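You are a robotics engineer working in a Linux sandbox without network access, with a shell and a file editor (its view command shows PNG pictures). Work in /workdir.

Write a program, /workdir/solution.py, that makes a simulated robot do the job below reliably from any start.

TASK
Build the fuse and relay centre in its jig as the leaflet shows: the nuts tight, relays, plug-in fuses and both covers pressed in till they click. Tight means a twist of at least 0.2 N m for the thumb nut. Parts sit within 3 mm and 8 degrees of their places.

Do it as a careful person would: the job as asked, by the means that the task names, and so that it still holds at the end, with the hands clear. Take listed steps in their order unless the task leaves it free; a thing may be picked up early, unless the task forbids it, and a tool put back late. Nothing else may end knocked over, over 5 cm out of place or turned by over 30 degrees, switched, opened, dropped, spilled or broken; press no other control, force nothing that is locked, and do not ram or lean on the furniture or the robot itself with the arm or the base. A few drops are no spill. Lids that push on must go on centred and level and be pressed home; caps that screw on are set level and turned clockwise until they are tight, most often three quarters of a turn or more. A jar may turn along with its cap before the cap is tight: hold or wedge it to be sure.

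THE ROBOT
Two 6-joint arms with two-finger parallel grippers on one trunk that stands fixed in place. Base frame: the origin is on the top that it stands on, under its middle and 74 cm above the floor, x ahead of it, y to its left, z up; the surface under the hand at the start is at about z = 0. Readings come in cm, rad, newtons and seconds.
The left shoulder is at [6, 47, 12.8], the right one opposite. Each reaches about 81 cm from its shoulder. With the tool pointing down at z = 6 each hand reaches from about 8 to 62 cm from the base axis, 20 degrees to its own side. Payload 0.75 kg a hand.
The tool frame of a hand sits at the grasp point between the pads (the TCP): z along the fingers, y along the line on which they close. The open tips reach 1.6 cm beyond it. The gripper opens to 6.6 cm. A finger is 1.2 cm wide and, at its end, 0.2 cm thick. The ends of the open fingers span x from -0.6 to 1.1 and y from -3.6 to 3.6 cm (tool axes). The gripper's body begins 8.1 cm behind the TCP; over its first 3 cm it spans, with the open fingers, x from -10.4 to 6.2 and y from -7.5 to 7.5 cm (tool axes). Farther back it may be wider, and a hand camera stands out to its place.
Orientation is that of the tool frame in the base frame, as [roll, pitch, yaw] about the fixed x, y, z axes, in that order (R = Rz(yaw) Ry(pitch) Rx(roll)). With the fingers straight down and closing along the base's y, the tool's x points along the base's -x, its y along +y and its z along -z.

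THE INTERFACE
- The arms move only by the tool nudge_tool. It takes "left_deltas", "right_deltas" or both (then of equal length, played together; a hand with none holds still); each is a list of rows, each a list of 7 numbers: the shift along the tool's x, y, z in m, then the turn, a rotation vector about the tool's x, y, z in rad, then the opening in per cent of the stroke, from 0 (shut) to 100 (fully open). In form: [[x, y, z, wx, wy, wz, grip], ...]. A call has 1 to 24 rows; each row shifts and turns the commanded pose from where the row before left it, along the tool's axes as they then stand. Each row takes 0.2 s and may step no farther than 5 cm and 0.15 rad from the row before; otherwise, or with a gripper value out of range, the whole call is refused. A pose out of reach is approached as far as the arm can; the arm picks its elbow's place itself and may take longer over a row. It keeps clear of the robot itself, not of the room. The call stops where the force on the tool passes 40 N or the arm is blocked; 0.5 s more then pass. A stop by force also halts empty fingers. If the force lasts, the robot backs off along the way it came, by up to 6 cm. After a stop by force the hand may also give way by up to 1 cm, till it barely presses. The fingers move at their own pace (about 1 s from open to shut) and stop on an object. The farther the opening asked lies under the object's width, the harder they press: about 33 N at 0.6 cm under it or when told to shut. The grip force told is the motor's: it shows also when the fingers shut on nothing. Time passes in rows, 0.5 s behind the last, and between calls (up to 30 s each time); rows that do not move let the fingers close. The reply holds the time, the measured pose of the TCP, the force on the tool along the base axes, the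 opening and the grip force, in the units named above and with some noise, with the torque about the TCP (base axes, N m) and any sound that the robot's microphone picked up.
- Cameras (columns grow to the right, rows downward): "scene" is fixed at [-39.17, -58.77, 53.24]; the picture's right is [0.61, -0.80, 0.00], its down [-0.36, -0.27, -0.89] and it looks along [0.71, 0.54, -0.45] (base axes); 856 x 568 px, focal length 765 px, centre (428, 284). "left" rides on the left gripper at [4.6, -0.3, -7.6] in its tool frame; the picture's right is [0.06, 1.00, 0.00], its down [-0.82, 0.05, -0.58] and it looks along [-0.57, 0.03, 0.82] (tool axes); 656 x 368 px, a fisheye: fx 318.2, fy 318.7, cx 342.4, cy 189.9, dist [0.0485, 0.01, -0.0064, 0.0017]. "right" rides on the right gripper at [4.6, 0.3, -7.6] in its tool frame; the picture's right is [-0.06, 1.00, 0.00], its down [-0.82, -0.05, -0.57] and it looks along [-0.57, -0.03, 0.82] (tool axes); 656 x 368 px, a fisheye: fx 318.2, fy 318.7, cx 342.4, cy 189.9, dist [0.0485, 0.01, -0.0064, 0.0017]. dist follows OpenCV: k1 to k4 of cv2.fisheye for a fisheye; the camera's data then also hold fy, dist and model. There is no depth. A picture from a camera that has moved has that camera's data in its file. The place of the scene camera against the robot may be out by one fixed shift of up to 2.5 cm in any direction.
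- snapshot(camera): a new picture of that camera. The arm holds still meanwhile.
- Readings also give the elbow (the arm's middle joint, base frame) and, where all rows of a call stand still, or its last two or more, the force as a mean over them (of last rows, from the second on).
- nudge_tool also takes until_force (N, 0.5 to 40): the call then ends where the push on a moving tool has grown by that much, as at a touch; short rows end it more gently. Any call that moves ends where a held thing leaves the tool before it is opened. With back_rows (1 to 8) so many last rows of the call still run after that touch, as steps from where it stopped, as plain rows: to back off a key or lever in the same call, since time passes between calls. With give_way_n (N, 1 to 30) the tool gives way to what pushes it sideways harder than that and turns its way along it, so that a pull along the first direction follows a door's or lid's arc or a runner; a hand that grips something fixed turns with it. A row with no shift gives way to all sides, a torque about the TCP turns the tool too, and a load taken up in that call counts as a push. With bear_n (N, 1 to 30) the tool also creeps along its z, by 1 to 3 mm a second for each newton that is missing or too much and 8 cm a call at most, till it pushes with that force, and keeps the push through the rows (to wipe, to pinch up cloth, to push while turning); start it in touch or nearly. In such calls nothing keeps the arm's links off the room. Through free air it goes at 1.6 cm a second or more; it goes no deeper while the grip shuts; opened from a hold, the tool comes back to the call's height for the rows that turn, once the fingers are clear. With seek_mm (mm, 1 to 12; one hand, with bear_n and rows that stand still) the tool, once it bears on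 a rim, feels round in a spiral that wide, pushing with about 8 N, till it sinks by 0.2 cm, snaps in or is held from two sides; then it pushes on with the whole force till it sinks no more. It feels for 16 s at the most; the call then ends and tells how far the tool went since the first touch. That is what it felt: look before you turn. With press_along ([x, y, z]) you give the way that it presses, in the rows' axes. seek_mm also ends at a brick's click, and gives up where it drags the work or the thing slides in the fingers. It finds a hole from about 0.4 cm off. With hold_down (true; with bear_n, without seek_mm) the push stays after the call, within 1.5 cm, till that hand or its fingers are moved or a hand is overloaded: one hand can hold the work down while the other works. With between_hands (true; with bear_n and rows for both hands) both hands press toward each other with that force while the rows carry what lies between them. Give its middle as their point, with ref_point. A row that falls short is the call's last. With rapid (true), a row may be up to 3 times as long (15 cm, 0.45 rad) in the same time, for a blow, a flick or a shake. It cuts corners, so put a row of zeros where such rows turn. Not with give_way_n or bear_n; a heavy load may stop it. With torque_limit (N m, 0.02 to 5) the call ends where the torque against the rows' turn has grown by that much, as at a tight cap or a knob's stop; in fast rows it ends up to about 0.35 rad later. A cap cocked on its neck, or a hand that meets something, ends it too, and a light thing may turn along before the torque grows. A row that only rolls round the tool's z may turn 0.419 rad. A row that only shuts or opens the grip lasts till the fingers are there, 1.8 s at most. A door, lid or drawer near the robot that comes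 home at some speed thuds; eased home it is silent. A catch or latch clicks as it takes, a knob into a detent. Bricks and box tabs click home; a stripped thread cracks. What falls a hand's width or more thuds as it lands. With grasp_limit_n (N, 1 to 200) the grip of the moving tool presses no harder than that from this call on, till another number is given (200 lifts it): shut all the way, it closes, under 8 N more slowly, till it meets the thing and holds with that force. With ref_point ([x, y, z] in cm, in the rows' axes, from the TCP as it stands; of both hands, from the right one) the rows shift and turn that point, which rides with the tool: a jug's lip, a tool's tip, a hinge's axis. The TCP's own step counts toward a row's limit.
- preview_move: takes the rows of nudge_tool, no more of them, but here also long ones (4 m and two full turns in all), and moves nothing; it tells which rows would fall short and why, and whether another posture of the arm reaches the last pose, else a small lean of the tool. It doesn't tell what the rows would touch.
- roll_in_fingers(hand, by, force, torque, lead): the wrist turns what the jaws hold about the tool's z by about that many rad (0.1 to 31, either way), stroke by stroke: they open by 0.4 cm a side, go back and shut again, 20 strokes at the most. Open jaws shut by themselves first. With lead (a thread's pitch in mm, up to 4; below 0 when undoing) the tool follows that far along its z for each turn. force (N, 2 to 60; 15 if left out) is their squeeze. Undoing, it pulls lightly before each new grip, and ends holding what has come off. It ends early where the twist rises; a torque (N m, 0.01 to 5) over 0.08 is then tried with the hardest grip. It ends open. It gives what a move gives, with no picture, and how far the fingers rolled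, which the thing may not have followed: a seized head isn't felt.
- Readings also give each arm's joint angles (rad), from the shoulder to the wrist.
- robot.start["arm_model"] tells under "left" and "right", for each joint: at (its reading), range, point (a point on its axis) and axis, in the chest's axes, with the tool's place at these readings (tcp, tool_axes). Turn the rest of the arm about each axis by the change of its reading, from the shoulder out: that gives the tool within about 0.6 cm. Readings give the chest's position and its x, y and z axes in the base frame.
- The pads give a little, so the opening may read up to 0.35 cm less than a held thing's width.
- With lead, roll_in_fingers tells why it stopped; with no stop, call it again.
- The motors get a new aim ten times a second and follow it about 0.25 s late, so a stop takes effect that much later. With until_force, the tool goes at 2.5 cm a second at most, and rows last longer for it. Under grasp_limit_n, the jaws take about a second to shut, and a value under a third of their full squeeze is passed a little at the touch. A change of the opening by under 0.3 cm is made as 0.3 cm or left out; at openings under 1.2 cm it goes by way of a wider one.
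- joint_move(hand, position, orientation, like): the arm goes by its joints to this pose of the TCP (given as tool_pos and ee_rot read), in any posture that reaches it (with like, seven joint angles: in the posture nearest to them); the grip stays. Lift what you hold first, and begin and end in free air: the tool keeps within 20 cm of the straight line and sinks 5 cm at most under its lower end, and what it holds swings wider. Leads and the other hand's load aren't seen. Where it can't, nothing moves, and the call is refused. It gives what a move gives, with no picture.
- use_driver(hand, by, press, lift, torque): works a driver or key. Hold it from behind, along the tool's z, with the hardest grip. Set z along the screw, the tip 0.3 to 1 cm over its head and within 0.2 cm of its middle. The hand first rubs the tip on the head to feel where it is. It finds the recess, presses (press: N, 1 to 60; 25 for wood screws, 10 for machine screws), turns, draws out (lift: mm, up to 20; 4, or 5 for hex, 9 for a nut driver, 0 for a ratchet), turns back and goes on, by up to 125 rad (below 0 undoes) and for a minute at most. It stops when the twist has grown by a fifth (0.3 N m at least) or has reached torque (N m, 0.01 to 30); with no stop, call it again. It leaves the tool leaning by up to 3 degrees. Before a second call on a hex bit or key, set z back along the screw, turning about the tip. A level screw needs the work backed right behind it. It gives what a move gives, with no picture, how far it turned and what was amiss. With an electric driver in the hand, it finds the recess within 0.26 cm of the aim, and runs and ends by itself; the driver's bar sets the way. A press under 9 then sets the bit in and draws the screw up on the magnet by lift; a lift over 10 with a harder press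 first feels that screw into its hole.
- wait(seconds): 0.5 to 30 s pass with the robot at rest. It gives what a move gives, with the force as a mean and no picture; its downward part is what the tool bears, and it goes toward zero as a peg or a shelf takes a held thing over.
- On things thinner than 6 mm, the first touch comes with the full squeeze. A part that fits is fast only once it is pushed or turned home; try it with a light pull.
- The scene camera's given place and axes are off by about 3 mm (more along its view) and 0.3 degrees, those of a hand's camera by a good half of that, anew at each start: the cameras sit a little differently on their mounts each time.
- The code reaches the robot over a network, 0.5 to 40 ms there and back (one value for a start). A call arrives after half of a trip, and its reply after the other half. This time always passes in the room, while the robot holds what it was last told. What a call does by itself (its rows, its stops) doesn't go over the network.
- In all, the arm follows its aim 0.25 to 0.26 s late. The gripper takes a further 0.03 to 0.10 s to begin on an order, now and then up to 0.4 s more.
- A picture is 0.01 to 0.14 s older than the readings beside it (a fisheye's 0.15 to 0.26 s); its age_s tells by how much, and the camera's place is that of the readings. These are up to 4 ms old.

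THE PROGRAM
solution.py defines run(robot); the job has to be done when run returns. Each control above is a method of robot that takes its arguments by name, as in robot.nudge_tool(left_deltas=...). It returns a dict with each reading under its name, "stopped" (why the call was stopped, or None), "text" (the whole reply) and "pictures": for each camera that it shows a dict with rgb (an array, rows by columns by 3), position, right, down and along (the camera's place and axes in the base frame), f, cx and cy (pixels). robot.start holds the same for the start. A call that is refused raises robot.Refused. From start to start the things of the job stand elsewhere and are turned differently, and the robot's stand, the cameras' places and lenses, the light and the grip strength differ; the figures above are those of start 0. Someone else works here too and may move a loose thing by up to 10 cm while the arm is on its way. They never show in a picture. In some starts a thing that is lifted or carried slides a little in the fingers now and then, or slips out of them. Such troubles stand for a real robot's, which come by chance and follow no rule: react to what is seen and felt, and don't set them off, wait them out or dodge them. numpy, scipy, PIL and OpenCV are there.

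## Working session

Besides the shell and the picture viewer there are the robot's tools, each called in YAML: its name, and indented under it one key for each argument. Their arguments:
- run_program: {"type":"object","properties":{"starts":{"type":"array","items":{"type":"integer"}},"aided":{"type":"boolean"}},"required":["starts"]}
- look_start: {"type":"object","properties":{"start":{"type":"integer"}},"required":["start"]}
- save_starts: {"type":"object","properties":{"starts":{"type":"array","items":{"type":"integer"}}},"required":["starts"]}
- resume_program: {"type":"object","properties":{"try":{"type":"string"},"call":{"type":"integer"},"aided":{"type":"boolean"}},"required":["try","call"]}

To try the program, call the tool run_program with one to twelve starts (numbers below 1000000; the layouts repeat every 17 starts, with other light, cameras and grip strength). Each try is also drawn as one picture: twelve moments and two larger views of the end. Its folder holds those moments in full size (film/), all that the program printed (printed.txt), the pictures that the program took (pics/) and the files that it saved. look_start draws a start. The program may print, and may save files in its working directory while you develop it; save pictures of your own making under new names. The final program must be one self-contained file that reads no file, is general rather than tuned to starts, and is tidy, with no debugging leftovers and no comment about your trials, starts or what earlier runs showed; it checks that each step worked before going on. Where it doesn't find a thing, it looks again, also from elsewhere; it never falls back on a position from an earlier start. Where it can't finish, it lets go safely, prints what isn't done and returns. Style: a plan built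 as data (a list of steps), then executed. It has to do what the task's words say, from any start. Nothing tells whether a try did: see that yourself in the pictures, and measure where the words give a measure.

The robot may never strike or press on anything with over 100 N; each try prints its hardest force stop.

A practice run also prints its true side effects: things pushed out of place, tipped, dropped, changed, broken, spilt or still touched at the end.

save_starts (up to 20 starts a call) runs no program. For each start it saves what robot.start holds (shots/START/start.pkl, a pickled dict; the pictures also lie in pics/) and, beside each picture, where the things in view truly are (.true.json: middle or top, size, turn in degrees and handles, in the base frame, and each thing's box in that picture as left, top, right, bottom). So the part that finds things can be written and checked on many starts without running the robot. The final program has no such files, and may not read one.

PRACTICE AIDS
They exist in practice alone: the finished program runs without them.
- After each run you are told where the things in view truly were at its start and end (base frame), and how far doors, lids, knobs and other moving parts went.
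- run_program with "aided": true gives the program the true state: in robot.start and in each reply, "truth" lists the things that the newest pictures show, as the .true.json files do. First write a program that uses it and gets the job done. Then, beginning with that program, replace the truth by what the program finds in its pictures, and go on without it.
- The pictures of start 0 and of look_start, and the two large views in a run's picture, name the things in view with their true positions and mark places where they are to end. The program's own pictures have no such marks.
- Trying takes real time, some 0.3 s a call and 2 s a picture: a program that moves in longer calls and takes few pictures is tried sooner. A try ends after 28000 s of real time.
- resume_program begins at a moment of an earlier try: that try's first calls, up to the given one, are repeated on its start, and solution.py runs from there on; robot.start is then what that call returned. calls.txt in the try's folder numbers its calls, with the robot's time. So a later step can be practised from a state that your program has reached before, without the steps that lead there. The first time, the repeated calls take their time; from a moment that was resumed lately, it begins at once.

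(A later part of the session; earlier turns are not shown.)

```bash
cd /workdir; cat src/50_arm.py src/60_calib.py src/62_find.py src/63_spot.py
```

```text
# ---------------------------------------------------------------- moving an arm

FULL_OPENING = 6.6
# How much torque a joint gives for each radian that it is kept from its aim, in N cm.
JOINT_STIFFNESS = 34000.0
# Turning a joint back through its slack costs more accuracy than it gains, unless it is off by more than this.
LEAST_REVERSAL = np.array([1.0, 2.5, 2.0, 2.0, 2.0, 3.0]) / 1000
# The robot keeps each hand out of a dome round its arm's base: its radius, and the height from which it narrows.
KEEP_OUT, DOME_FOOT = 12.8, 4.4


class Trouble(Exception):
    """A step did not work; the bench is looked over and the step is tried again."""


class Stopped(Trouble):
    """The robot ended a move early."""


class Arm:
    """One arm with its camera.

    The joints sag and stick, so each is aimed past its goal by its slack, and they read wrong by
    offsets that calibrate() finds. All poses that go in or come out are true ones.
    """

    def __init__(self, robot, hand, sounds):
        self.robot, self.hand, self.sounds = robot, hand, sounds
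        self.side = 1 if hand == "left" else -1
        self.read_kin = Kinematics(robot.start["arm_model"][hand], np.array(robot.start["chest position"]))
        self.kin = copy.copy(self.read_kin)
        self.offsets = np.zeros(6)
        self.read(robot.start)
        self.read_mount = inv(self.kin.forward(self.q)) @ View(robot.start["pictures"][hand]).read_pose
        self.mount = self.finger_mount = self.read_mount
        self.grip = FULL_OPENING
        self.lose_aim()
        self.held = self.hold = self.in_hand = self.as_taken = None

    def read(self, reply):
        """Takes over a reply; the joint readings are coarse, so they are made to agree with the tool's position."""
        rough = self.kin.from_reading(reply[self.hand + "_joint angles"])
        gap = reply[self.hand + "_tool_pos"] - self.read_kin.forward(rough)[:3, 3]
        self.q = rough + np.linalg.lstsq(self.read_kin.jacobian(rough)[:3], gap, rcond=0.03)[0]
        self.opening = reply[self.hand + "_grip_width"]
        self.force = np.array(reply[self.hand + "_ft_force"])
        self.torque = np.array(reply[self.hand + "_ft_torque"])
        self.sounds += [line for line in reply.get("text", "").splitlines() if line.startswith("heard")]
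        self.reply = reply

    @property
    def joints(self):
        return self.q + self.offsets

    @property
    def tool(self):
        return self.kin.forward(self.joints)

    def reach(self, pose):
        """Joint angles for a pose, or None unless the arm has room to move there."""
        q = self.kin.inverse(pose)
        if q is not None and self.kin.margin(q) > 0.15 and q[2] > 0.55 and 0.35 < q[4] < 2.05:
            return q
        return None

    def off_base(self, q, opening):
        """How far the hand is outside the dome round the base."""
        if q[2] < 1.9:
            return math.inf
        x, y, z = (apply(self.kin.forward(q - self.offsets), hand_points(opening)) - (*self.kin.shoulder[:2], DOME_FOOT)).T
        return float(np.sqrt(x * x + y * y + np.maximum(z, 0.0) ** 2).min()) - KEEP_OUT

    @staticmethod
    def effort(q):
        """How awkward a posture is: the arm stretched, the wrist straight or folded, the forearm rolled."""
        return 3 * max(0.0, 0.9 - q[2]) + max(0.0, 0.7 - q[4]) + 2 * max(0.0, q[4] - 1.85) + 0.15 * abs(q[3]) + 0.05 * abs(q[5])

    def slack(self, q):
        """How far each joint sags from its aim, and how far to either side of that it sticks."""
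        frames = self.kin.frames(q)
        reach = math.hypot(*(frames[4][:2, 3] - self.kin.shoulder[:2]))
        sag = np.array([0.0, 0.65 * reach - 6.0, 5.0, 0.0, 0.0, 0.0])
        stick = np.array([2.0, 0.22 * reach + 8.5, 9.0, 4.5, 6.5, 4.0])
        return sag / 1000 + self.bias, stick / 1000

    def nudge(self, steps, **options):
        """Plays steps of the tool, each a shift and a turn in its own axes."""
        percent = float(np.clip(self.grip / FULL_OPENING * 100, 0, 100))
        rows = [[*(np.array(step[:3]) / 100).tolist(), *map(float, step[3:]), percent] for step in steps]
        for first in range(0, len(rows), 24):
            self.read(self.robot.nudge_tool(**{self.hand + "_deltas": rows[first:first + 24]}, **options))
            if self.reply["stopped"] or "out of reach" in self.reply["text"]:
                self.lose_aim()
                raise Stopped(self.reply["stopped"] or "the arm fell short")

    def drive(self, aims, rests=0, **options):
        """Takes the motors' aims through a list of joint angles."""
        steps, pending = [], list(aims)[::-1]
        while pending:
            step = to_twist(inv(self.kin.forward(self.aim)) @ self.kin.forward(pending[-1]))
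            count = math.ceil(max(norm(step[:3]) / 4.5, norm(step[3:]) / 0.145))
            if count > 1:
                pending += list(np.linspace(pending[-1], self.aim, count + 1)[1:-1])
            else:
                steps.append(step)
                self.aim = pending.pop()
        self.nudge(steps + [np.zeros(6)] * rests, **options)

    def follow(self, path, free=True, **options):
        """Takes the joints through a list of angles. In free air, what they end off by is learnt for the next move."""
        start = here = self.joints
        aims, driven = [self.aim], np.zeros(6, bool)
        for goal in path:
            moving = np.abs(goal - here) > np.where((goal - here) * self.sides < 0, LEAST_REVERSAL, 6e-4)
            self.sides, driven = np.where(moving, np.sign(goal - here), self.sides), driven | moving
            sag, stick = self.slack(goal - self.offsets)
            aims.append(np.where(driven, goal - self.offsets - sag + self.sides * stick, aims[-1]))
            here = np.where(moving, goal, here)
        self.drive(aims[1:], **options)
        if free:
            moved = (self.joints - start) * np.sign(here - start) > 0.003
            self.bias += np.where(moved, 0.7, 0.4 * driven) * np.clip(self.joints - path[-1], -0.02, 0.02)

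    def lose_aim(self):
        """Guesses the aim after a call in which the robot chose it."""
        self.bias, self.sides = np.zeros(6), np.zeros(6)
        self.aim, self.aim_known = self.q - self.slack(self.q)[0], False

    def aim_anew(self):
        """Gives the arm a known aim again, where it stands."""
        self.lose_aim()
        pose = self.read_kin.forward(self.aim)
        self.read(self.robot.joint_move(hand=self.hand, position=pose[:3, 3].tolist(), like=self.kin.to_reading(self.aim),
                                        orientation=Rotation.from_matrix(pose[:3, :3]).as_euler("xyz").tolist()))
        self.aim_known = True

    def move(self, goal, step=3.0, **options):
        """Moves the tool straight to a pose."""
        path, origin = [self.joints], self.tool
        gap = to_twist(inv(origin) @ goal)
        count = int(max(norm(gap[:3]) / step, norm(gap[3:]) / 0.12)) + 1
        for share in np.arange(1, count + 1) / count:
            q = self.kin.inverse(origin @ from_twist(gap * share), path[-1])
            if q is None or self.kin.margin(q) < 0.02 or np.abs(q - path[-1]).max() > 0.6:
                raise Trouble("the arm cannot go straight there")
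            path.append(q)
        self.follow(path[1:], **options)

    def lower(self, goal, heights, free=True, way_up=UP):
        """Comes down toward a pose step by step, so that each joint keeps to one side of its slack."""
        for height in heights:
            self.move(shift(*height * way_up) @ goal, 1.5, free=free)
            if free and self.miss(goal) @ way_up < -height - (0.5 if self.force[2] > 6 else 0.9):
                self.bias = np.zeros(6)
                raise Trouble("something is in the way")

    def rise(self, height):
        """Goes straight up or down, or by the shoulder alone where the arm is too far stretched for that."""
        if not self.aim_known:
            self.aim_anew()
        q = self.kin.inverse(raised(self.tool, height), self.joints)
        if q is None or q[2] < 0.4 or self.kin.margin(q) < 0.03 or abs(q[4]) < 0.2:
            self.follow([self.joints + (0, height / self.kin.jacobian(self.joints)[2, 1], 0, 0, 0, 0)], free=False)
        else:
            self.move(raised(self.tool, height), 1.5, free=False)

    def hang(self, position):
        """Aims the joints at the middle of their slack for this place of the tool, so that it goes along with a thing."""
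        q = self.kin.inverse(make_pose(self.tool, position), self.joints) - self.offsets
        self.drive([np.append((q - self.slack(q)[0])[:5], self.aim[5])])

    def roll(self, angle, **options):
        count = int(abs(angle) / 0.4) + 1
        self.aim = self.aim + (0, 0, 0, 0, 0, angle)
        self.nudge([(0, 0, 0, 0, 0, angle / count)] * count, **options)

    def bear_down(self, touching, force):
        """Pushes down with about this force, by aiming the shoulder and the elbow on from where they were at the touch."""
        levers = -self.kin.jacobian(self.joints)[2] * (0, 1, 0.6, 0, 0, 0)
        self.drive([touching + levers * force / JOINT_STIFFNESS], rests=1)

    def feel_for_hole(self, force, radius):
        down = (self.tool[:3, :3].T @ -UP).tolist()
        with contextlib.suppress(Stopped):
            self.nudge([np.zeros(6)] * 12, bear_n=force, seek_mm=10 * radius, press_along=down)
        self.aim_anew()

    def swing(self, start, goal):
        """Joint angles along the way on which all joints turn evenly."""
        coarse = [self.kin.forward(q) for q in np.linspace(start, goal, 9)]
        gaps = [to_twist(inv(a) @ b) for a, b in zip(coarse, coarse[1:])]
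        count = int(8 * max(max(norm(gap[:3]) / 4.0, norm(gap[3:]) / 0.135) for gap in gaps)) + 1
        return list(np.linspace(start, goal, count + 1)[1:])

    def miss(self, goal, point=TIP):
        """How far a point of the tool still has to go."""
        return apply(goal, point) - apply(self.tool, point)

        self.grip = opening
        self.nudge([np.zeros(6)])

    def look(self):
        self.read(self.robot.wait(seconds=0.5))
        view = View(self.robot.snapshot(camera=self.hand)["pictures"][self.hand])
        view.q, view.opening = self.q, self.opening
        self.place(view)
        return view

    def place(self, view):
        """Gives a view its true pose and blanks out the fingers."""
        view.tool = self.kin.forward(view.q + self.offsets)
        view.pose = view.tool @ self.mount
        seen_tool = view.pose @ inv(self.finger_mount)
        fingers = [solid.moved(seen_tool) for solid in finger_solids(view.opening, 0.1)]
        view.free = view.in_lens & (1 - view.cover(fingers))


def viewpoint(point, distance, yaw, tilt):
    """The tool's pose that has a point in the camera's clear view, beyond the fingertips."""
    pose = tool_down((0, 0, 0), yaw, tilt)
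    pose[:3, 3] = np.asarray(point) - apply(pose, np.array([4.6, 0.0, -7.6]) + distance * unit([-0.36, 0.0, 0.93]))
    return pose
# ---------------------------------------------------------------- calibrating the arms on the fuse box

def find_fingers(arm, views):
    """Corrects the camera's place on the hand by where the open fingers show in it."""
    fingers = Shape(finger_solids(views[0].opening), step=0.2)
    views = [view.unmasked() for view in views]
    for view in views:
        view.pose = arm.read_mount
    spread = [0.4, 0.4, 0.4, 0.002, 0.002, 0.002]
    starts = [shift(x, y, z) for x in (-0.25, 0.25) for y in (-0.3, 0.0, 0.3) for z in (-0.3, 0.3)]
    rough = max((fit_shape(views[:2], fingers, np.eye(4), np.eye(4), spread, (10, 5, 3), start=start)
                 for start in starts), key=lambda fit: fit.score)
    fit = fit_shape(views, fingers, np.eye(4), np.eye(4), spread, (4, 2.5, 2), start=rough.pose)
    if fit.score > 0.5:
        arm.mount = arm.finger_mount = inv(fit.pose) @ arm.read_mount
    return fit


def relief(grey, known):
    """What is lighter or darker than its surroundings, where the picture is known."""
    def blur(image, width):
        return cv2.GaussianBlur(image * known, (0, 0), width) / (cv2.GaussianBlur(known, (0, 0), width) + 1e-3)

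    level = np.log(grey + 8).astype(np.float32)
    return np.clip(blur(level, 1.0) - blur(level, 5.0), -0.6, 0.6) * known


def box_sketch(yaw, step):
    """The box's top in shades of grey, as a level picture would show it."""
    x, y, _ = np.moveaxis(apply(rot_z(-yaw), level_grid((-12, 12), (-17, 17), 0.0, step)), -1, 0)
    x = np.abs(x)
    grey = np.where((x < 5.3) & (np.abs(y) < 13.9), 60.0, 110.0)
    grey[(x < 5.2) & (np.abs(y - 3.05) < 0.38)] = 20
    for column, (length, width) in zip(POCKET_COLUMNS, POCKET_SIZES):
        grey[(np.abs(x - ROW) < length / 2) & (np.abs(y - column) < width / 2)] = 22
        grey[(x < 0.8) & (np.abs(y - column) < 0.5)] = 115
    for column in STUD_COLUMNS:
        grey[np.hypot(x - ROW, y - column) < 0.95] = 130
    grey[(np.abs(x - ROW) < 0.35) & (np.abs(y - 8.7) < 1.15)] = 115
    return relief(grey, np.ones(grey.shape, np.float32)) * ((x < 6.0) & (np.abs(y) < 14.5)).astype(np.float32)


def fit_box(view, guess, loose=False, hiders=()):
    frame = guess @ shift(z=DECK)
    if loose:
        return fit_shape([view], BOX, guess, frame, [1.5, 1.5, 1.5, 0.08, 0.08, 0.08], (12, 8, 5, 3, 2, 2), hiders)
    return fit_shape([view], BOX, guess, frame, [0.3, 0.3, 0.3, 0.01, 0.01, 0.01], (6, 3, 2, 2), hiders)


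def search_box(view):
    """Looks for the box all over a picture."""
    step, matches = 0.2, []
    sketches = [(yaw, box_sketch(yaw, step)) for yaw in np.arange(-32, 33, 4) * DEG]
    for height in (DECK - 1.5, DECK, DECK + 1.5):
        grid = level_grid((8, 56), (-36, 36), height, step)
        pixels = view.project(grid)
        picture = relief(sample(view.grey, pixels), view.shows(pixels).astype(np.float32))
        for yaw, sketch in sketches:
            _, match, _, (column, row) = cv2.minMaxLoc(cv2.matchTemplate(picture, sketch, cv2.TM_CCORR))
            matches.append((match, shift(*(grid[row, column] + (12, 17, -DECK))) @ rot_z(yaw)))
    matches.sort(key=lambda match: -match[0])
    return max((fit_box(view, pose, loose=True) for _, pose in matches[:4]), key=lambda fit: fit.score)


def calibrate(sightings, box):
    """Finds the box's pose and each arm's errors from sightings: (arm, joint readings, the box in the camera).

    An arm's errors are its six joint offsets, the shift of its camera and how far its shoulder has sunk.
    """
    arms = list({arm.hand: arm for arm, _, _ in sightings}.values())
    usual = np.array([0.0] * 9 + [0.3])
    spread = np.array([0.025, 0.015, 0.02, 0.05, 0.04, 0.05, 0.06, 0.06, 0.06, 0.15])

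    def unpack(values):
        return shift(*values[:2]) @ rot_z(values[2]), values[3:].reshape(-1, 10)

    def errors(values):
        pose, own = unpack(values)
        rows = [((own - usual) / spread).ravel()]
        for arm, q, seen in sightings:
            mine = own[arms.index(arm)]
            expected = raised(arm.read_kin.forward(q + mine[:6]), -mine[9])
            tool = pose @ inv(shift(*mine[6:9]) @ arm.finger_mount @ seen)
            rows.append(to_twist(inv(expected) @ tool) / [0.06, 0.06, 0.06, 0.004, 0.004, 0.003])
        return np.concatenate(rows)

    first = np.concatenate([box[:2, 3], [heading(box[:, 0])]] + [usual] * len(arms))
    result = optimize.least_squares(errors, first, loss="soft_l1", f_scale=2.0, x_scale="jac", max_nfev=30)
    box, own = unpack(result.x)
    for arm, mine in zip(arms, own):
        arm.offsets, arm.mount = mine[:6], shift(*mine[6:9]) @ arm.finger_mount
        arm.kin.shoulder = arm.read_kin.shoulder - mine[9] * UP
    return box, float(np.median(np.abs(result.fun[own.size:])))
# ---------------------------------------------------------------- finding things on the table

TABLE = (-3.0, 72.0), (-58.0, 58.0)


def level_slopes(views, grid, paint):
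    """Where a paint rises sharply on a level grid, along x and y, as most pictures have it."""
    total, count = np.zeros(grid.shape[:2] + (2,), np.float32), np.zeros(grid.shape[:2], np.float32)
    for view in views:
        pixels = view.project(grid)
        known = cv2.erode(view.shows(pixels).astype(np.float32), np.ones((5, 5))) * (view.steepness(grid) > 0.4)
        amount = cv2.GaussianBlur(np.log(sample(view.image, pixels) + 8) @ np.float32(PROBES[paint]), (0, 0), 0.8)
        slope = np.stack(np.gradient(amount), -1)
        total += slope * (known / (np.linalg.norm(slope, axis=-1) + 0.06))[..., None]
        count += known
    total /= count[..., None] + 1.0
    return total - cv2.GaussianBlur(total, (0, 0), 3.0)


def search_outlines(views, solids, yaws, region, things):
    """The likeliest poses on the table for a thing, by the level, centred rectangles on top of its solids."""
    step, fields = 0.3, []
    for solid in solids:
        corner = solid.corners.max(0)
        grid = level_grid(*region, corner[2], step)
        fields.append((level_slopes(views, grid, solid.paint), corner[:2]))
    floor = (flat(grid) + 0.2 * UP)[::3, ::3]
    taken = np.min([thing.bodies.distance(floor.reshape(-1, 3)) for thing in things], axis=0).reshape(floor.shape[:2]) < 0.7
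    free = 1 - cv2.resize(np.float32(taken), grid.shape[1::-1])
    matches = []
    for yaw in yaws:
        match = np.zeros(grid.shape[:2], np.float32)
        for slopes, half in fields:
            reach = int(norm(half) / step) + 3
            around = apply(rot_z(-yaw), level_grid((-reach, reach + 1), (-reach, reach + 1), 0.0, 1.0) * step)
            inside = np.clip(np.min(half - np.abs(around[..., :2]), -1) / (1.5 * step), -1, 1)
            for k, kernel in enumerate(np.gradient(inside / half.sum())):
                match += cv2.filter2D(slopes[..., k] * free, -1, np.float32(kernel), borderType=cv2.BORDER_CONSTANT)
        place = np.unravel_index(np.argmax(match * free), match.shape)
        matches.append((match[place] * step / 8, shift(*grid[place][:2]) @ rot_z(yaw)))
    return sorted(matches, key=lambda match: -match[0])


def find_standing(views, shape, solids, things, yaws):
    """The best fit of a large thing that stands level on the table."""
    floor = shift(z=-shape.low[2])
    fits = []
    for _, pose in search_outlines(views, [solid.moved(floor) for solid in solids], np.array(yaws) * DEG, TABLE, things)[:2]:
        near = [view for view in views if view.steepness(pose[:3, 3]) > 0.45]
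        hiders = [thing.bodies for thing in things if thing.shape.opaque]
        for turn in (0.0, math.pi) if len(shape.solids) + shape.is_mark.sum() > 2 else (0.0,):
            start = pose @ rot_z(turn) @ floor
            fits.append(fit_shape(near, shape, start, start, (0.5, 0.5, 0.02, 0.002, 0.002, 0.05), (6, 3, 2), hiders))
    return max(fits, key=lambda fit: fit.score)
# Each paint's colour, as the logarithms of red over green and of green over blue.
HUES = {"red": (1.55, 0.1), "yellow": (0.2, 1.75), "orange": (0.76, 1.2), "copper": (0.67, 0.63),
        "green": (-1.12, 0.8), "blue": (-0.8, -0.73), "purple": (0.6, -0.95)}
# Each grey paint: the logarithm of its brightness against the table's, how far that may be off,
# how much lighter it is than a ring round it, and that ring's radius.
GREYS = {"dark": (-1.6, 0.9, -0.7, 2.5), "plain": (0.05, 0.5, 0.15, 1.7), "bright": (0.4, 0.5, 0.4, 1.7)}
# The heights at which spots are looked for; above the first few, a part needs something to lie on.
LEVELS, UNPROPPED = (0.6, 1.4, 2.2, 3.1, 4.2, 5.2, 6.1, 7.0), 5.5


@functools.lru_cache(40)
def table_brightness(view):
    pixels = view.project(level_grid(*TABLE, 0.0, 2.0).reshape(-1, 3))
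    return float(np.percentile(np.append(sample(view.grey, pixels[view.shows(pixels)]), 120.0), 60))


def tones(view, pixels):
    """At each pixel, the logarithms of red over green, of green over blue and of its brightness over the table's."""
    red, green, blue = np.moveaxis(np.log(sample(view.image, pixels) + 8), -1, 0)
    return red - green, green - blue, (red + green + blue) / 3 - math.log(table_brightness(view) + 8)


def likeness(paint, first, second, level):
    """How much such tones look like a colour (0 to 1); for the grey paints, how bright they are."""
    if paint in GREYS:
        return level + np.maximum(np.abs(first), np.abs(second)) * (1.0 if paint == "dark" else -1.5)
    a, b = (part / math.hypot(*HUES[paint]) ** 2 for part in HUES[paint])
    along, across = a * first + b * second, b * first - a * second
    return np.clip(4 * along - 1.6, 0, 1) * np.clip(1.8 - 9 * np.abs(across), 0, 1) * np.clip(5 - 3 * along, 0, 1)


def stand_out(paint, middle, ring):
    """How well a spot stands out in a paint, from the likeness in its middle and on a ring round it."""
    if paint in HUES:
        return middle
    level, leeway, contrast, _ = GREYS[paint]
    lighter = np.clip((middle - np.array(list(ring))) / contrast, -1, 1).mean(0)
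    return np.clip(lighter, 0, 1) ** 2 * np.clip(2 - 2 * np.abs(middle - level) / leeway, 0, 1)


def ring_for(paint):
    return circle(0, 0, GREYS[paint][3] if paint in GREYS else 1.7, 12)


def agreement(views, paint, place, things):
    """How well a spot stands out in those pictures in which nothing hides it."""
    points = place + np.c_[np.vstack([circle(0, 0, 0.55, 6), ring_for(paint)]), np.zeros(18)]
    hiders = [thing.bodies for thing in things if thing.shape.opaque and thing.near(place, 25)]
    merits = []
    for view in views:
        pixels = view.project(points)
        if view.steepness(place) > 0.5 and view.shows(pixels[:6]).all():
            if not any(bodies.hide(points[:6], view.pose[:3, 3]).any() for bodies in hiders):
                values = likeness(paint, *tones(view, pixels))
                merits.append(stand_out(paint, values[:6].mean(), values[6:]))
    return float(sum(merits) / (len(merits) + 0.5))


def spots(views, kinds, things, region, levels=LEVELS):
    """Places where the pictures agree on something small in a kind's paint: (how well, kind, place), the best first."""
    step = 0.4
    grids = np.stack([level_grid(*region, level, step) for level in levels])
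    room = np.stack([cv2.resize(np.min([[thing.bodies.distance(row) for row in grid[::2, ::2]] for thing in things], axis=0),
                                grid.shape[1::-1]) for grid in grids])
    total, count = np.zeros((len(kinds),) + room.shape, np.float32), np.zeros(room.shape, np.float32)
    for view in views:
        for level, grid in enumerate(grids):
            pixels = view.project(grid)
            weight, seen = view.shows(pixels) & (view.steepness(grid) > 0.5), tones(view, pixels)
            count[level] += weight
            for kind, own in zip(kinds, total):
                values = likeness(kind.paint, *seen)
                ring = (np.roll(values, offset, (0, 1)) for offset in np.round(ring_for(kind.paint) / step).astype(int))
                own[level] += weight * stand_out(kind.paint, cv2.GaussianBlur(values, (0, 0), 0.5 / step), ring)
    found = []
    for kind, own in zip(kinds, total):
        merit = ndimage.gaussian_filter(own / (count + 0.7), 0.5) * ((room < kind.shape.radius) | (grids[..., 2] < UNPROPPED))
        merit *= room > 0.27 * np.min(kind.shape.high - kind.shape.low)
        peaks = (merit == ndimage.maximum_filter(merit, 7)) & (merit > 0.04)
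        for place in grids[peaks][np.argsort(-merit[peaks])[:30]]:
            found.append((agreement(views, kind.paint, place, things), kind, place))
    found = [(merit, kind, place) for merit, kind, place in found if merit > (0.27 if kind.paint in HUES else 0.14)]
    return sorted(found, key=lambda spot: -spot[0])
```

```bash
cd /workdir; cat src/65_recognise.py src/70_bench.py src/72_startup.py src/74_stock.py
```

```text
# ---------------------------------------------------------------- telling how a part lies

LEVEL, LEANING = (0.5, 0.5, 0.4, 0.01, 0.01, 0.2), (0.4, 0.4, 0.4, 0.2, 0.2, 0.2)


def reaches_for(views, point, lengths):
    """Lengths at a point, as numbers of pixels."""
    scale = np.mean([view.focal[0] / norm(view.pose[:3, 3] - point) for view in views])
    return [max(2.0, round(2 * length * scale) / 2) for length in lengths]


def refit(views, kind, pose, hiders, spread=LEANING, lengths=(0.35, 0.2, 0.12, 0.08)):
    core = apply(pose, kind.core)
    return fit_shape(views, kind.shape, pose, shift(*core), spread, reaches_for(views, core, lengths), hiders)


def turn_between(kind, a, b):
    """The angle between two poses of a part, but for the turns that leave it the same."""
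    traces = [np.trace(a[:3, :3].T @ b[:3, :3] @ turn[:3, :3]) for turn in kind.turns]
    return math.acos(float(np.clip((max(traces) - 1) / 2, -1, 1)))


def leans(kind, pose):
    """How far a part leans from each of its ways to lie on a level top."""
    up = pose[2, :3] if len(kind.turns) <= 2 else np.array([math.hypot(*pose[2, :2]), 0.0, pose[2, 2]])
    return [min(angle_between(rest[2, :3] * sign, up) for sign in ((1, 1, 1), (-1, -1, 1))) for rest in kind.rests]


def pocket_holder(pose, things):
    """The thing in whose pocket a part stands upright, or None."""
    for thing in things if pose[2, 2] > 0.98 else ():
        if any(norm(apply(inv(thing.pose), pose[:3, 3])[:2] - hole) < 0.6 for hole in thing.shape.holes):
            return thing
    return None


def oddness(kind, pose, things):
    """How far a part would have to reach into things, or to hover, to lie like this."""
    points = apply(pose, kind.points)
    if pocket_holder(pose, things):
        return 0.0
    beside, below = clearance(things, points), float(points[:, 2].min())
    odd = max(0.0, -min(beside, below) - 0.15) + max(0.0, min(beside, below) - 0.25)
    return odd + (min(0.5, max(0.0, beside - 0.35)) if min(leans(kind, pose)) > 8 * DEG else 0.0)


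def aligned(views, kind, pose, hiders):
    """The pictures, each shifted by the little that makes it agree with the others about a part."""
    shifted = [copy.copy(view) for view in views]
    for view in shifted:
        fit = refit([view], kind, pose, hiders, (0.12, 0.12, 0.03, 0.002, 0.002, 0.01), (0.25, 0.12))
        view.pose = pose @ inv(fit.pose) @ view.pose
    return shifted


def recognise(pictures, kind, core, things):
    """The best fit of a kind of part about a place; its doubt is how well another way of lying fits, from 0 to 1."""
    things = [thing for thing in things if thing.near(core, 12)]
    hiders, views = [thing.bodies for thing in things if thing.shape.opaque], pictures

    def judged(fit):
        fit.worth = fit.seen * max(0.01, fit.score - 0.15) * math.exp(-0.5 * min(1.0, oddness(kind, fit.pose, things)))
        return fit

    def refined(poses, spread, count):
        rough = [judged(refit(views[:3], kind, pose, hiders, spread, (0.5, 0.25))) for pose in poses]
        chosen = []
        for fit in sorted(rough, key=lambda fit: -fit.worth):
            if len(chosen) < count and not any(turn_between(kind, fit.pose, other) < 15 * DEG for other in chosen):
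                chosen.append(fit.pose)
        return [judged(refit(views, kind, pose, hiders)) for pose in chosen]

    def variants(pose):
        middle = shift(*apply(pose, kind.core))
        tipped = [middle @ rot_z(yaw * DEG) @ rot_x(0.4) @ rot_z(-yaw * DEG) @ inv(middle) @ pose for yaw in range(0, 360, 60)]
        turned = [pose @ shift(*kind.core) @ turn @ shift(*-kind.core) for turn in QUARTER_TURNS]
        return tipped + turned + [pose @ shift(*offset) for offset in 0.8 * np.vstack([np.eye(3), -np.eye(3)])]

    seeds = [shift(*core) @ rot_z(yaw * DEG) @ rest @ shift(*-kind.core) for rest in kind.rests
             for yaw in np.arange(0, 360 / len(kind.turns) if abs(rest[2, 2]) > 0.99 else 360, 20)]
    fits = refined(seeds, LEVEL, 6)
    if max(fit.score for fit in fits) < 0.45:
        fits += refined([seed @ shift(*kind.core) @ tip @ shift(*-kind.core) for seed in seeds[:18]
                         for tip in (rot_y(0.45), rot_y(-0.45), rot_z(0.45), rot_z(-0.45))], LEANING, 5)
    for _ in range(3):
        best = max(fits, key=lambda fit: fit.worth)
        views = aligned(pictures, kind, best.pose, hiders)
        best = judged(refit(views, kind, best.pose, hiders, lengths=(0.12, 0.08)))
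        fits = [best] + refined(variants(best.pose), LEANING, 5)
        if max(fit.worth for fit in fits) <= 1.03 * best.worth:
            break
    best = max(fits, key=lambda fit: fit.worth)
    best.doubt = max([fit.worth / (best.worth + 1e-6) for fit in fits if turn_between(kind, fit.pose, best.pose) > 30 * DEG] + [0.0])
    return best
# ---------------------------------------------------------------- the bench and the ways over it

class Bench:
    """What stands on the table, and how an arm gets about among it."""

    def __init__(self, robot):
        self.robot, self.sounds = robot, []
        self.arms = {hand: Arm(robot, hand, self.sounds) for hand in ("left", "right")}
        self.box, self.chance = None, np.random.default_rng(0)
        self.parts, self.false_spots, self.setbacks = [], [], []
        self.fixtures = [Thing(POLE, np.eye(4))]
        self.fixtures += [Thing(ARM_BASE, shift(*arm.kin.shoulder[:2])) for arm in self.arms.values()]
        self.unknown = [Thing(FAR_SIDE, np.eye(4))]

    @property
    def mishaps(self):
        """What may end a step early; pictures that leave nothing to fit give a ValueError."""
        return Trouble, self.robot.Refused, ValueError

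    @property
    def heard_click(self):
        """Whether anything has clicked since the last part was brought to the box."""
        return any("snap" in sound or "click" in sound for sound in self.sounds)

    def things(self, *but):
        but += tuple(arm.held for arm in self.arms.values())
        return [thing for thing in [self.box, *self.fixtures, *self.unknown, *self.parts] if thing and thing not in but]

    def hiders(self, point, *but):
        """What may stand between a camera and this point."""
        return [thing.bodies for thing in self.things(*but) if thing.shape.opaque and thing.near(point, 8 + thing.shape.high[2])]

    def loose(self, kind):
        return [part for part in self.parts if part.kind is kind and not part.fitted]

    def lacks(self, kind):
        """How many parts of a kind have not been found."""
        return NEEDED[kind] - sum(part.kind is kind for part in self.parts)

    def setbacks_at(self, tool):
        """How often taking or laying down has failed with the hand about like this."""
        return sum(norm(tool[:3, 3] - other[:3, 3]) < 1.2 and np.trace(tool[:3, :3].T @ other[:3, :3]) > 2.85 for other in self.setbacks)

    @contextlib.contextmanager
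    def trying(self, tool):
        self.setbacks.append(tool)
        yield
        self.setbacks.pop()

    def room(self, arm, q, opening, things, loaded=False):
        """How much room the hand and the forearm have to spare: among things, and over the table."""
        frames = arm.kin.frames(q)
        points, margins = hand_points(opening), HAND_MARGINS
        if loaded:
            load = apply(arm.in_hand, arm.held.kind.points)
            points, margins = np.vstack([points, load]), np.concatenate([margins, np.full(len(load), 0.15)])
        points = np.vstack([apply(frames[-1], points), np.linspace(frames[2][:3, 3], frames[4][:3, 3], 9)])
        margins = np.concatenate([margins, np.full(9, 4.5)])
        return min(clearance(things, points, margins), arm.off_base(q, opening)), float(np.min(points[:, 2] - margins))

    def way(self, arm, goal):
        """The lowest way to these joint angles that keeps clear of everything, or else the roomiest."""
        things, start = self.things(), arm.joints
        opening = arm.opening if arm.held else max(arm.opening, arm.grip)

        def room(q):
            return min(self.room(arm, q, opening, things, bool(arm.held)))

        def lifted(q, angle):
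            return q - (0.0, min(angle, max(0.0, q[1] + 1.0)), 0.0, 0.0, 0.0, 0.0)

        def unfolded(q, angle):
            return q - (0.0, 0.3 * angle, angle, 0.0, -min(angle, max(0.0, 1.9 - q[4])), 0.0)

        def tucked(q):
            return np.array([q[0], -0.3, 1.6, q[3], q[4], q[5]])

        ways = [[start, goal]]
        for angle in (0.07, 0.15, 0.25, 0.4, 0.6):
            ends = [[lifted(q, angle), *([unfolded(q, 1.5 * angle)] if q[2] > 2.0 else [])] for q in (start, goal)]
            ways += [[start, a, b, goal] for a in ends[0] for b in ends[1]]
        ways += [[start, by(start, 0.2), tucked(start), tucked(goal), by(goal, 0.2), goal] for by in (lifted, unfolded)]
        first, last = room(start), room(goal)
        least, best = 2.4, None
        for stops in ways:
            path = [q for a, b in zip(stops, stops[1:]) for q in arm.swing(a, b)]
            probes = [q for a, b in zip([start] + path, path) for q in ((a + b) / 2, b)]
            tips = np.array([arm.kin.forward(q)[:3, 3] for q in [start] + probes])
            gone = np.cumsum(np.linalg.norm(np.diff(tips, axis=0), axis=1) + 0.2)
            wanted = np.minimum(np.minimum(first + 0.15 * gone, last + 0.15 * (gone[-1] - gone)) - 0.4, 2.5)
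            short = 0.0
            for q, want in zip(probes, wanted):
                spare = room(q)
                short = max(short, want - spare, 9.0 * (spare < min(first, last, 0.0) - 0.3))
                if short > least - 0.2:
                    break
            else:
                least, best = short, path
            if least < 0.2:
                break
        if best is None:
            raise Trouble("no free way")
        return best

    def travel(self, arm, pose):
        goal = arm.kin.inverse(pose)
        if goal is None:
            raise Trouble("out of reach")
        for other in self.arms.values():
            if other is not arm and other.tool[1, 3] * other.side < 45 and pose[1, 3] * arm.side < 45:
                self.park(other)
        if not arm.aim_known:
            arm.aim_anew()
        if not arm.held and arm.grip < arm.opening - 0.5 and arm.off_base(goal, arm.opening) < 3:
            arm.set_grip(arm.grip)
        arm.follow(self.way(arm, goal))

    def park(self, arm):
        self.travel(arm, tool_down((28.0, 52.0 * arm.side, 24.0)))
# ---------------------------------------------------------------- getting ready

# Places to look from, for the left arm: the point, its distance, and the tool's yaw and tilt in degrees.
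BOX_VIEWS = [((31, 2, 3), 33, 20, -5), ((31, 6, 3), 22, 60, -22), ((31, 10, 3), 21, 0, -22), ((31, 6, 3), 21, -10, 15),
             ((31, 6, 3), 21, -80, 10), ((31, 6, 3), 21, -150, -40), ((31, 6, 3), 22, 130, -40)]

TABLE_VIEWS = [((8, 20, 0), 36, 120, -35), ((32, 38, 0), 36, 120, -35), ((62, 38, 0), 36, 120, -35),
               ((62, 44, 0), 36, 150, -35), ((50, 50, 0), 36, -90, -21), ((44, 26, 0), 36, -90, -21),
               ((32, 26, 0), 36, -120, -21), ((26, 44, 0), 36, -120, -35), ((14, 8, 0), 36, -150, -35)]


def unfold(bench):
    """Draws both hands back from the leaflet and parks them."""
    for arm in bench.arms.values():
        arm.aim_anew()
        arm.move(make_pose(arm.tool, (26.0, arm.tool[1, 3] + 3 * arm.side, 26.0)))
        bench.park(arm)


def look_round(bench, arm, places):
    views = []
    for (x, y, z), distance, yaw, tilt in places:
        point = np.array([x, y * arm.side, z])
        pose = viewpoint(point, distance, heading(point - arm.kin.shoulder) + arm.side * yaw * DEG, tilt * DEG)
        if arm.reach(pose) is not None:
            with contextlib.suppress(Trouble):
                bench.travel(arm, pose)
                views.append(arm.look())
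    return views


def calibrate_arms(bench):
    """Looks at the box from all round with each hand; gives the pictures."""
    sightings, views, box = [], {}, None
    for arm in bench.arms.values():
        views[arm] = look_round(bench, arm, BOX_VIEWS)
        find_fingers(arm, views[arm])
        for view in views[arm]:
            arm.place(view)
            fit = search_box(view)
            if fit.score > 0.55 and fit.seen > 150:
                sightings.append((arm, view.q, inv(view.pose) @ fit.pose))
                box = fit.pose
        if sum(sighting[0] is arm for sighting in sightings) < 3:
            raise Trouble("the box was not found")
    box, _ = calibrate(sightings, box)
    bench.box = Thing(BOX, box)
    for arm in views:
        for view in views[arm]:
            arm.place(view)
    return sum(views.values(), [])
# ---------------------------------------------------------------- taking stock of the parts

# The evidence for a part at a spot: how much there is, and how far it can be trusted (0 to 1).
Claim = namedtuple("Claim", "strength trust")


def best_views(bench, views, point, count=3):
    """The pictures that show a point best, from different sides."""
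    around, hiders = point + np.c_[circle(0, 0, 1.3, 8), np.full(8, 0.4)], bench.hiders(point)
    merits, chosen = {}, []
    for view in views:
        eye = view.pose[:3, 3]
        clear = view.shows(view.project(around)) & ~np.any([bodies.hide(around, eye) for bodies in hiders] + [np.zeros(8, bool)], 0)
        if clear.sum() > 3:
            merits[view] = clear.mean() ** 2 * max(0.05, view.steepness(point)) / norm(eye - point)
    while merits and len(chosen) < count:
        chosen.append(max(merits, key=merits.get))
        merits = {view: merit * min(1.0, 0.4 + 1.5 * angle_between(view.pose[:3, 3] - point, chosen[-1].pose[:3, 3] - point))
                  for view, merit in merits.items() if view is not chosen[-1]}
    return chosen or views[-1:]


def take_stock(bench, views, kinds, region=TABLE):
    """Adds the small parts of these kinds that the pictures show and that are not yet on the list.

    Plain grey comes last, since white passes for it too; where two kinds claim a place, the better fit has it.
    Faint spots are looked into only while too few clear ones have been found.
    """
    claims = {}
    for merit, kind, place in sorted(spots(views, kinds, bench.things(), region), key=lambda spot: spot[1].paint == "plain"):
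        alike = [part for part in claims if part.kind is kind]
        taken = [part.core for part in alike] + [where for other, where in bench.false_spots if other is kind]
        if any(norm(place - where) < 1.7 for where in taken):
            continue
        if sum(claims[part].trust > max(merit, 0.45) for part in alike) >= bench.lacks(kind):
            continue
        if place[2] > UNPROPPED and not bench.box.near(place, kind.shape.radius):
            continue
        fit = recognise(best_views(bench, views, place), kind, place, bench.things())
        part, strength = Part(kind, fit.pose, fit.score), merit * fit.worth ** 2
        rivals = [other for other in claims if other.holds(part.core)]
        if all(claims[other].strength < strength for other in rivals):
            claims = {other: claim for other, claim in claims.items() if other not in rivals}
            claims[part] = Claim(strength, merit * min(1.0, fit.score / 0.45) ** 2)
    for part in sorted(claims, key=claims.get, reverse=True):
        if claims[part].trust > 0.12 and bench.lacks(part.kind) and not any(other.holds(part.core) for other in bench.parts):
            bench.parts.append(part)
            log("  stock", part.kind.name, part.core.round(1), "merit %.2f score %.2f strength %.0f" % (claims[part].trust, part.score, claims[part].strength))  # DEV


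def tipped_fits(bench, views, kind, region):
    """Fits of a cover that may lie anyhow, from the places that look most like its handle."""
    fits, spread = [], (1.0, 1.0, 1.0, 0.3, 0.3, 0.2)
    tips = UPRIGHT, rot_y(0.5), rot_y(-0.5), rot_x(0.35), rot_x(-0.35)
    for _, _, place in spots(views, [kind], bench.things(), region, np.arange(3.6, 11.0, 0.8))[:4]:
        near, hiders = best_views(bench, views, place), bench.hiders(place)
        seeds = [shift(*place) @ rot_z(yaw * DEG) @ tip @ shift(*-kind.core) for yaw in range(0, 180, 20) for tip in tips]
        rough = max((refit(near, kind, seed, hiders, spread, (1.6, 1.0, 0.6)) for seed in seeds), key=lambda fit: fit.score * fit.seen)
        fits.append(refit(near, kind, rough.pose, hiders, spread, (1.0, 0.6, 0.4, 0.3, 0.2)))
    return [fit for fit in fits if fit.score > 0.3]


def find_covers(bench, views, region=TABLE):
    for kind in filter(bench.lacks, COVERS):
        fit = find_standing(views, kind.shape, kind.shape.solids, bench.things(), range(0, 180, 5))
        if fit.score < 0.25:
            fit = max([fit] + tipped_fits(bench, views, kind, region), key=lambda fit: fit.score)
        if fit.score > 0.12:
            bench.parts.append(Part(kind, fit.pose, fit.score))
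        log("  stock", kind.name, fit.pose[:3, 3].round(1), fit.pose[2, :3].round(2), "score %.2f" % fit.score)  # DEV


def survey(bench, views=()):
    """Looks the whole table over and lists the loose parts anew; the first time, also what else stands there."""
    views = list(views)
    for arm in sorted(bench.arms.values(), key=lambda arm: arm.tool[1, 3] * arm.side):
        views += look_round(bench, arm, TABLE_VIEWS if bench.unknown else BOX_VIEWS[:3] + TABLE_VIEWS)
    if bench.unknown:
        bench.unknown = []
        for shape, yaws in ((POCKET_TRAY, range(-90, 90, 3)), (PEG_TRAY, range(-90, 90, 3)), (LEAFLET, range(-40, 41, 2))):
            bench.fixtures.append(Thing(shape, find_standing(views, shape, shape.solids[:1], bench.things(), yaws).pose))
    bench.parts = [part for part in bench.parts if part.fitted]
    find_covers(bench, views)
    take_stock(bench, views, [kind for kind in NEEDED if kind not in COVERS])


def view_places(bench, arm, point, distance, *but):
    """Poses from which the camera sees a point: (pose, direction toward the camera, cost)."""
    things, hiders, places = bench.things(), bench.hiders(point, *but), []
    around = point + np.c_[circle(0, 0, 1.2, 8), np.full(8, 0.3)]
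    for tilt in (-35, -21, -5, 10, 25):
        for yaw in range(-150, 151, 30):
            pose = viewpoint(point, distance, heading(point - arm.kin.shoulder) + yaw * DEG, tilt * DEG)
            q = arm.reach(pose)
            if q is not None and min(bench.room(arm, q, FULL_OPENING, things)) > 1.0:
                eye = (pose @ arm.mount)[:3, 3]
                hidden = np.any([bodies.hide(around, eye) for bodies in hiders] + [np.zeros(8, bool)], axis=0).mean()
                places.append((pose, unit(eye - point), arm.effort(q) + 3 * hidden + 0.15 * abs(q[5] - arm.q[5])))
    return places


def look_closely(bench, arm, point, distance, earlier, *but):
    """A picture of a point from straight above, or else from a side that the earlier ones did not show."""
    def cost(place):
        apart = [angle_between(place[1], view.pose[:3, 3] - point) for view in earlier]
        return place[2] + (3 * max(0.0, 0.85 - min(apart)) if apart else 2 * angle_between(place[1], UP))

    arm.grip = FULL_OPENING
    for farther in (0, 5, 12):
        places = view_places(bench, arm, point, distance + farther, *but)
        if len(places) > 3:
            break
    if not places:
        raise Trouble("it cannot be seen from anywhere")
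    bench.travel(arm, min(places, key=cost)[0])
    return arm.look()


def nearest_arm(bench, point, preferred, reach=64):
    """The preferred arm, unless the point lies far on the other's side."""
    return preferred if norm(point[:2] - preferred.kin.shoulder[:2]) < reach else bench.arms["left" if point[1] > 0 else "right"]


def square_about(point, half):
    return (point[0] - half, point[0] + half), (point[1] - half, point[1] + half)


def refit_thing(views, thing, hiders):
    return fit_shape(views, thing.shape, thing.pose, thing.pose, (0.4, 0.4, 0.1, 0.01, 0.01, 0.03), (9, 5, 3, 2), hiders)


def refit_neighbours(bench, views, part):
    for thing in bench.things(part, bench.box):
        if thing.near(part.core, 7) and thing.shape not in (POLE, ARM_BASE) and not getattr(thing, "fitted", False):
            fit = refit_thing(views, thing, bench.hiders(part.core, thing))
            if fit.score > 0.35 and fit.seen > 25:
                thing.pose = fit.pose


def examine(bench, arm, part):
    """Finds from close by how a part lies; tells whether it is still there."""
    kind, views, fit = part.kind, [], None
    arm, distance = nearest_arm(bench, part.core, arm), 10 + 2 * kind.shape.radius
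    while len(views) < 4:
        views.append(look_closely(bench, arm, part.core, distance, views, part))
        if len(views) < 2:
            continue
        things = bench.things(part)
        if kind in COVERS:
            fit = refit(views, kind, part.pose, bench.hiders(part.core, part), (0.5, 0.5, 0.2, 0.01, 0.01, 0.05), (0.8, 0.4, 0.2, 0.1))
            fit.doubt = 0.0
        else:
            near = spots(views, [kind], things, square_about(part.core, 4.5))
            near = [place for _, _, place in near if norm((place - part.core)[:2]) < 2.2]
            if not near and len(views) > 2:
                return False
            fit = recognise(views, kind, near[0] if near else part.core, things)
        log("  examine", kind.name, len(views), apply(fit.pose, kind.core).round(2), "up", fit.pose[2, :3].round(2), "score %.2f doubt %.2f odd %.2f" % (fit.score, fit.doubt, oddness(kind, fit.pose, things)))  # DEV
        share, doubt = {2: (1.0, 0.72), 3: (0.85, 0.85), 4: (0.6, 1.1)}[len(views)]
        if fit.score > share * kind.clear_score and fit.doubt < doubt and (kind in COVERS or oddness(kind, fit.pose, things) < 0.6):
            part.pose, part.score, part.known = fit.pose, fit.score, True
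            bench.parts = [other for other in bench.parts if other is part or other.fitted or not part.holds(other.core)]
            refit_neighbours(bench, views, part)
            return True
    return False


def look_elsewhere(bench):
    """Pictures of the whole table, from other places each time."""
    views = []
    for arm in bench.arms.values():
        for x, y in itertools.product((12, 32, 52), (10, 28, 46)):
            point = flat(bench.chance.uniform(-6, 6, 3)) + (x, y * arm.side, 1.0)
            with contextlib.suppress(Trouble):
                views.append(look_closely(bench, arm, point, 30, []))
    return views


def search(bench, arm, kind, point):
    """Looks for a part round where it was lost."""
    arm, views = nearest_arm(bench, point, arm), []
    for _ in range(3):
        views.append(look_closely(bench, arm, flat(point) + UP, 32, views))
    if kind in COVERS:
        find_covers(bench, views, square_about(point, 16))
    else:
        take_stock(bench, views, [kind], square_about(point, 16))
```

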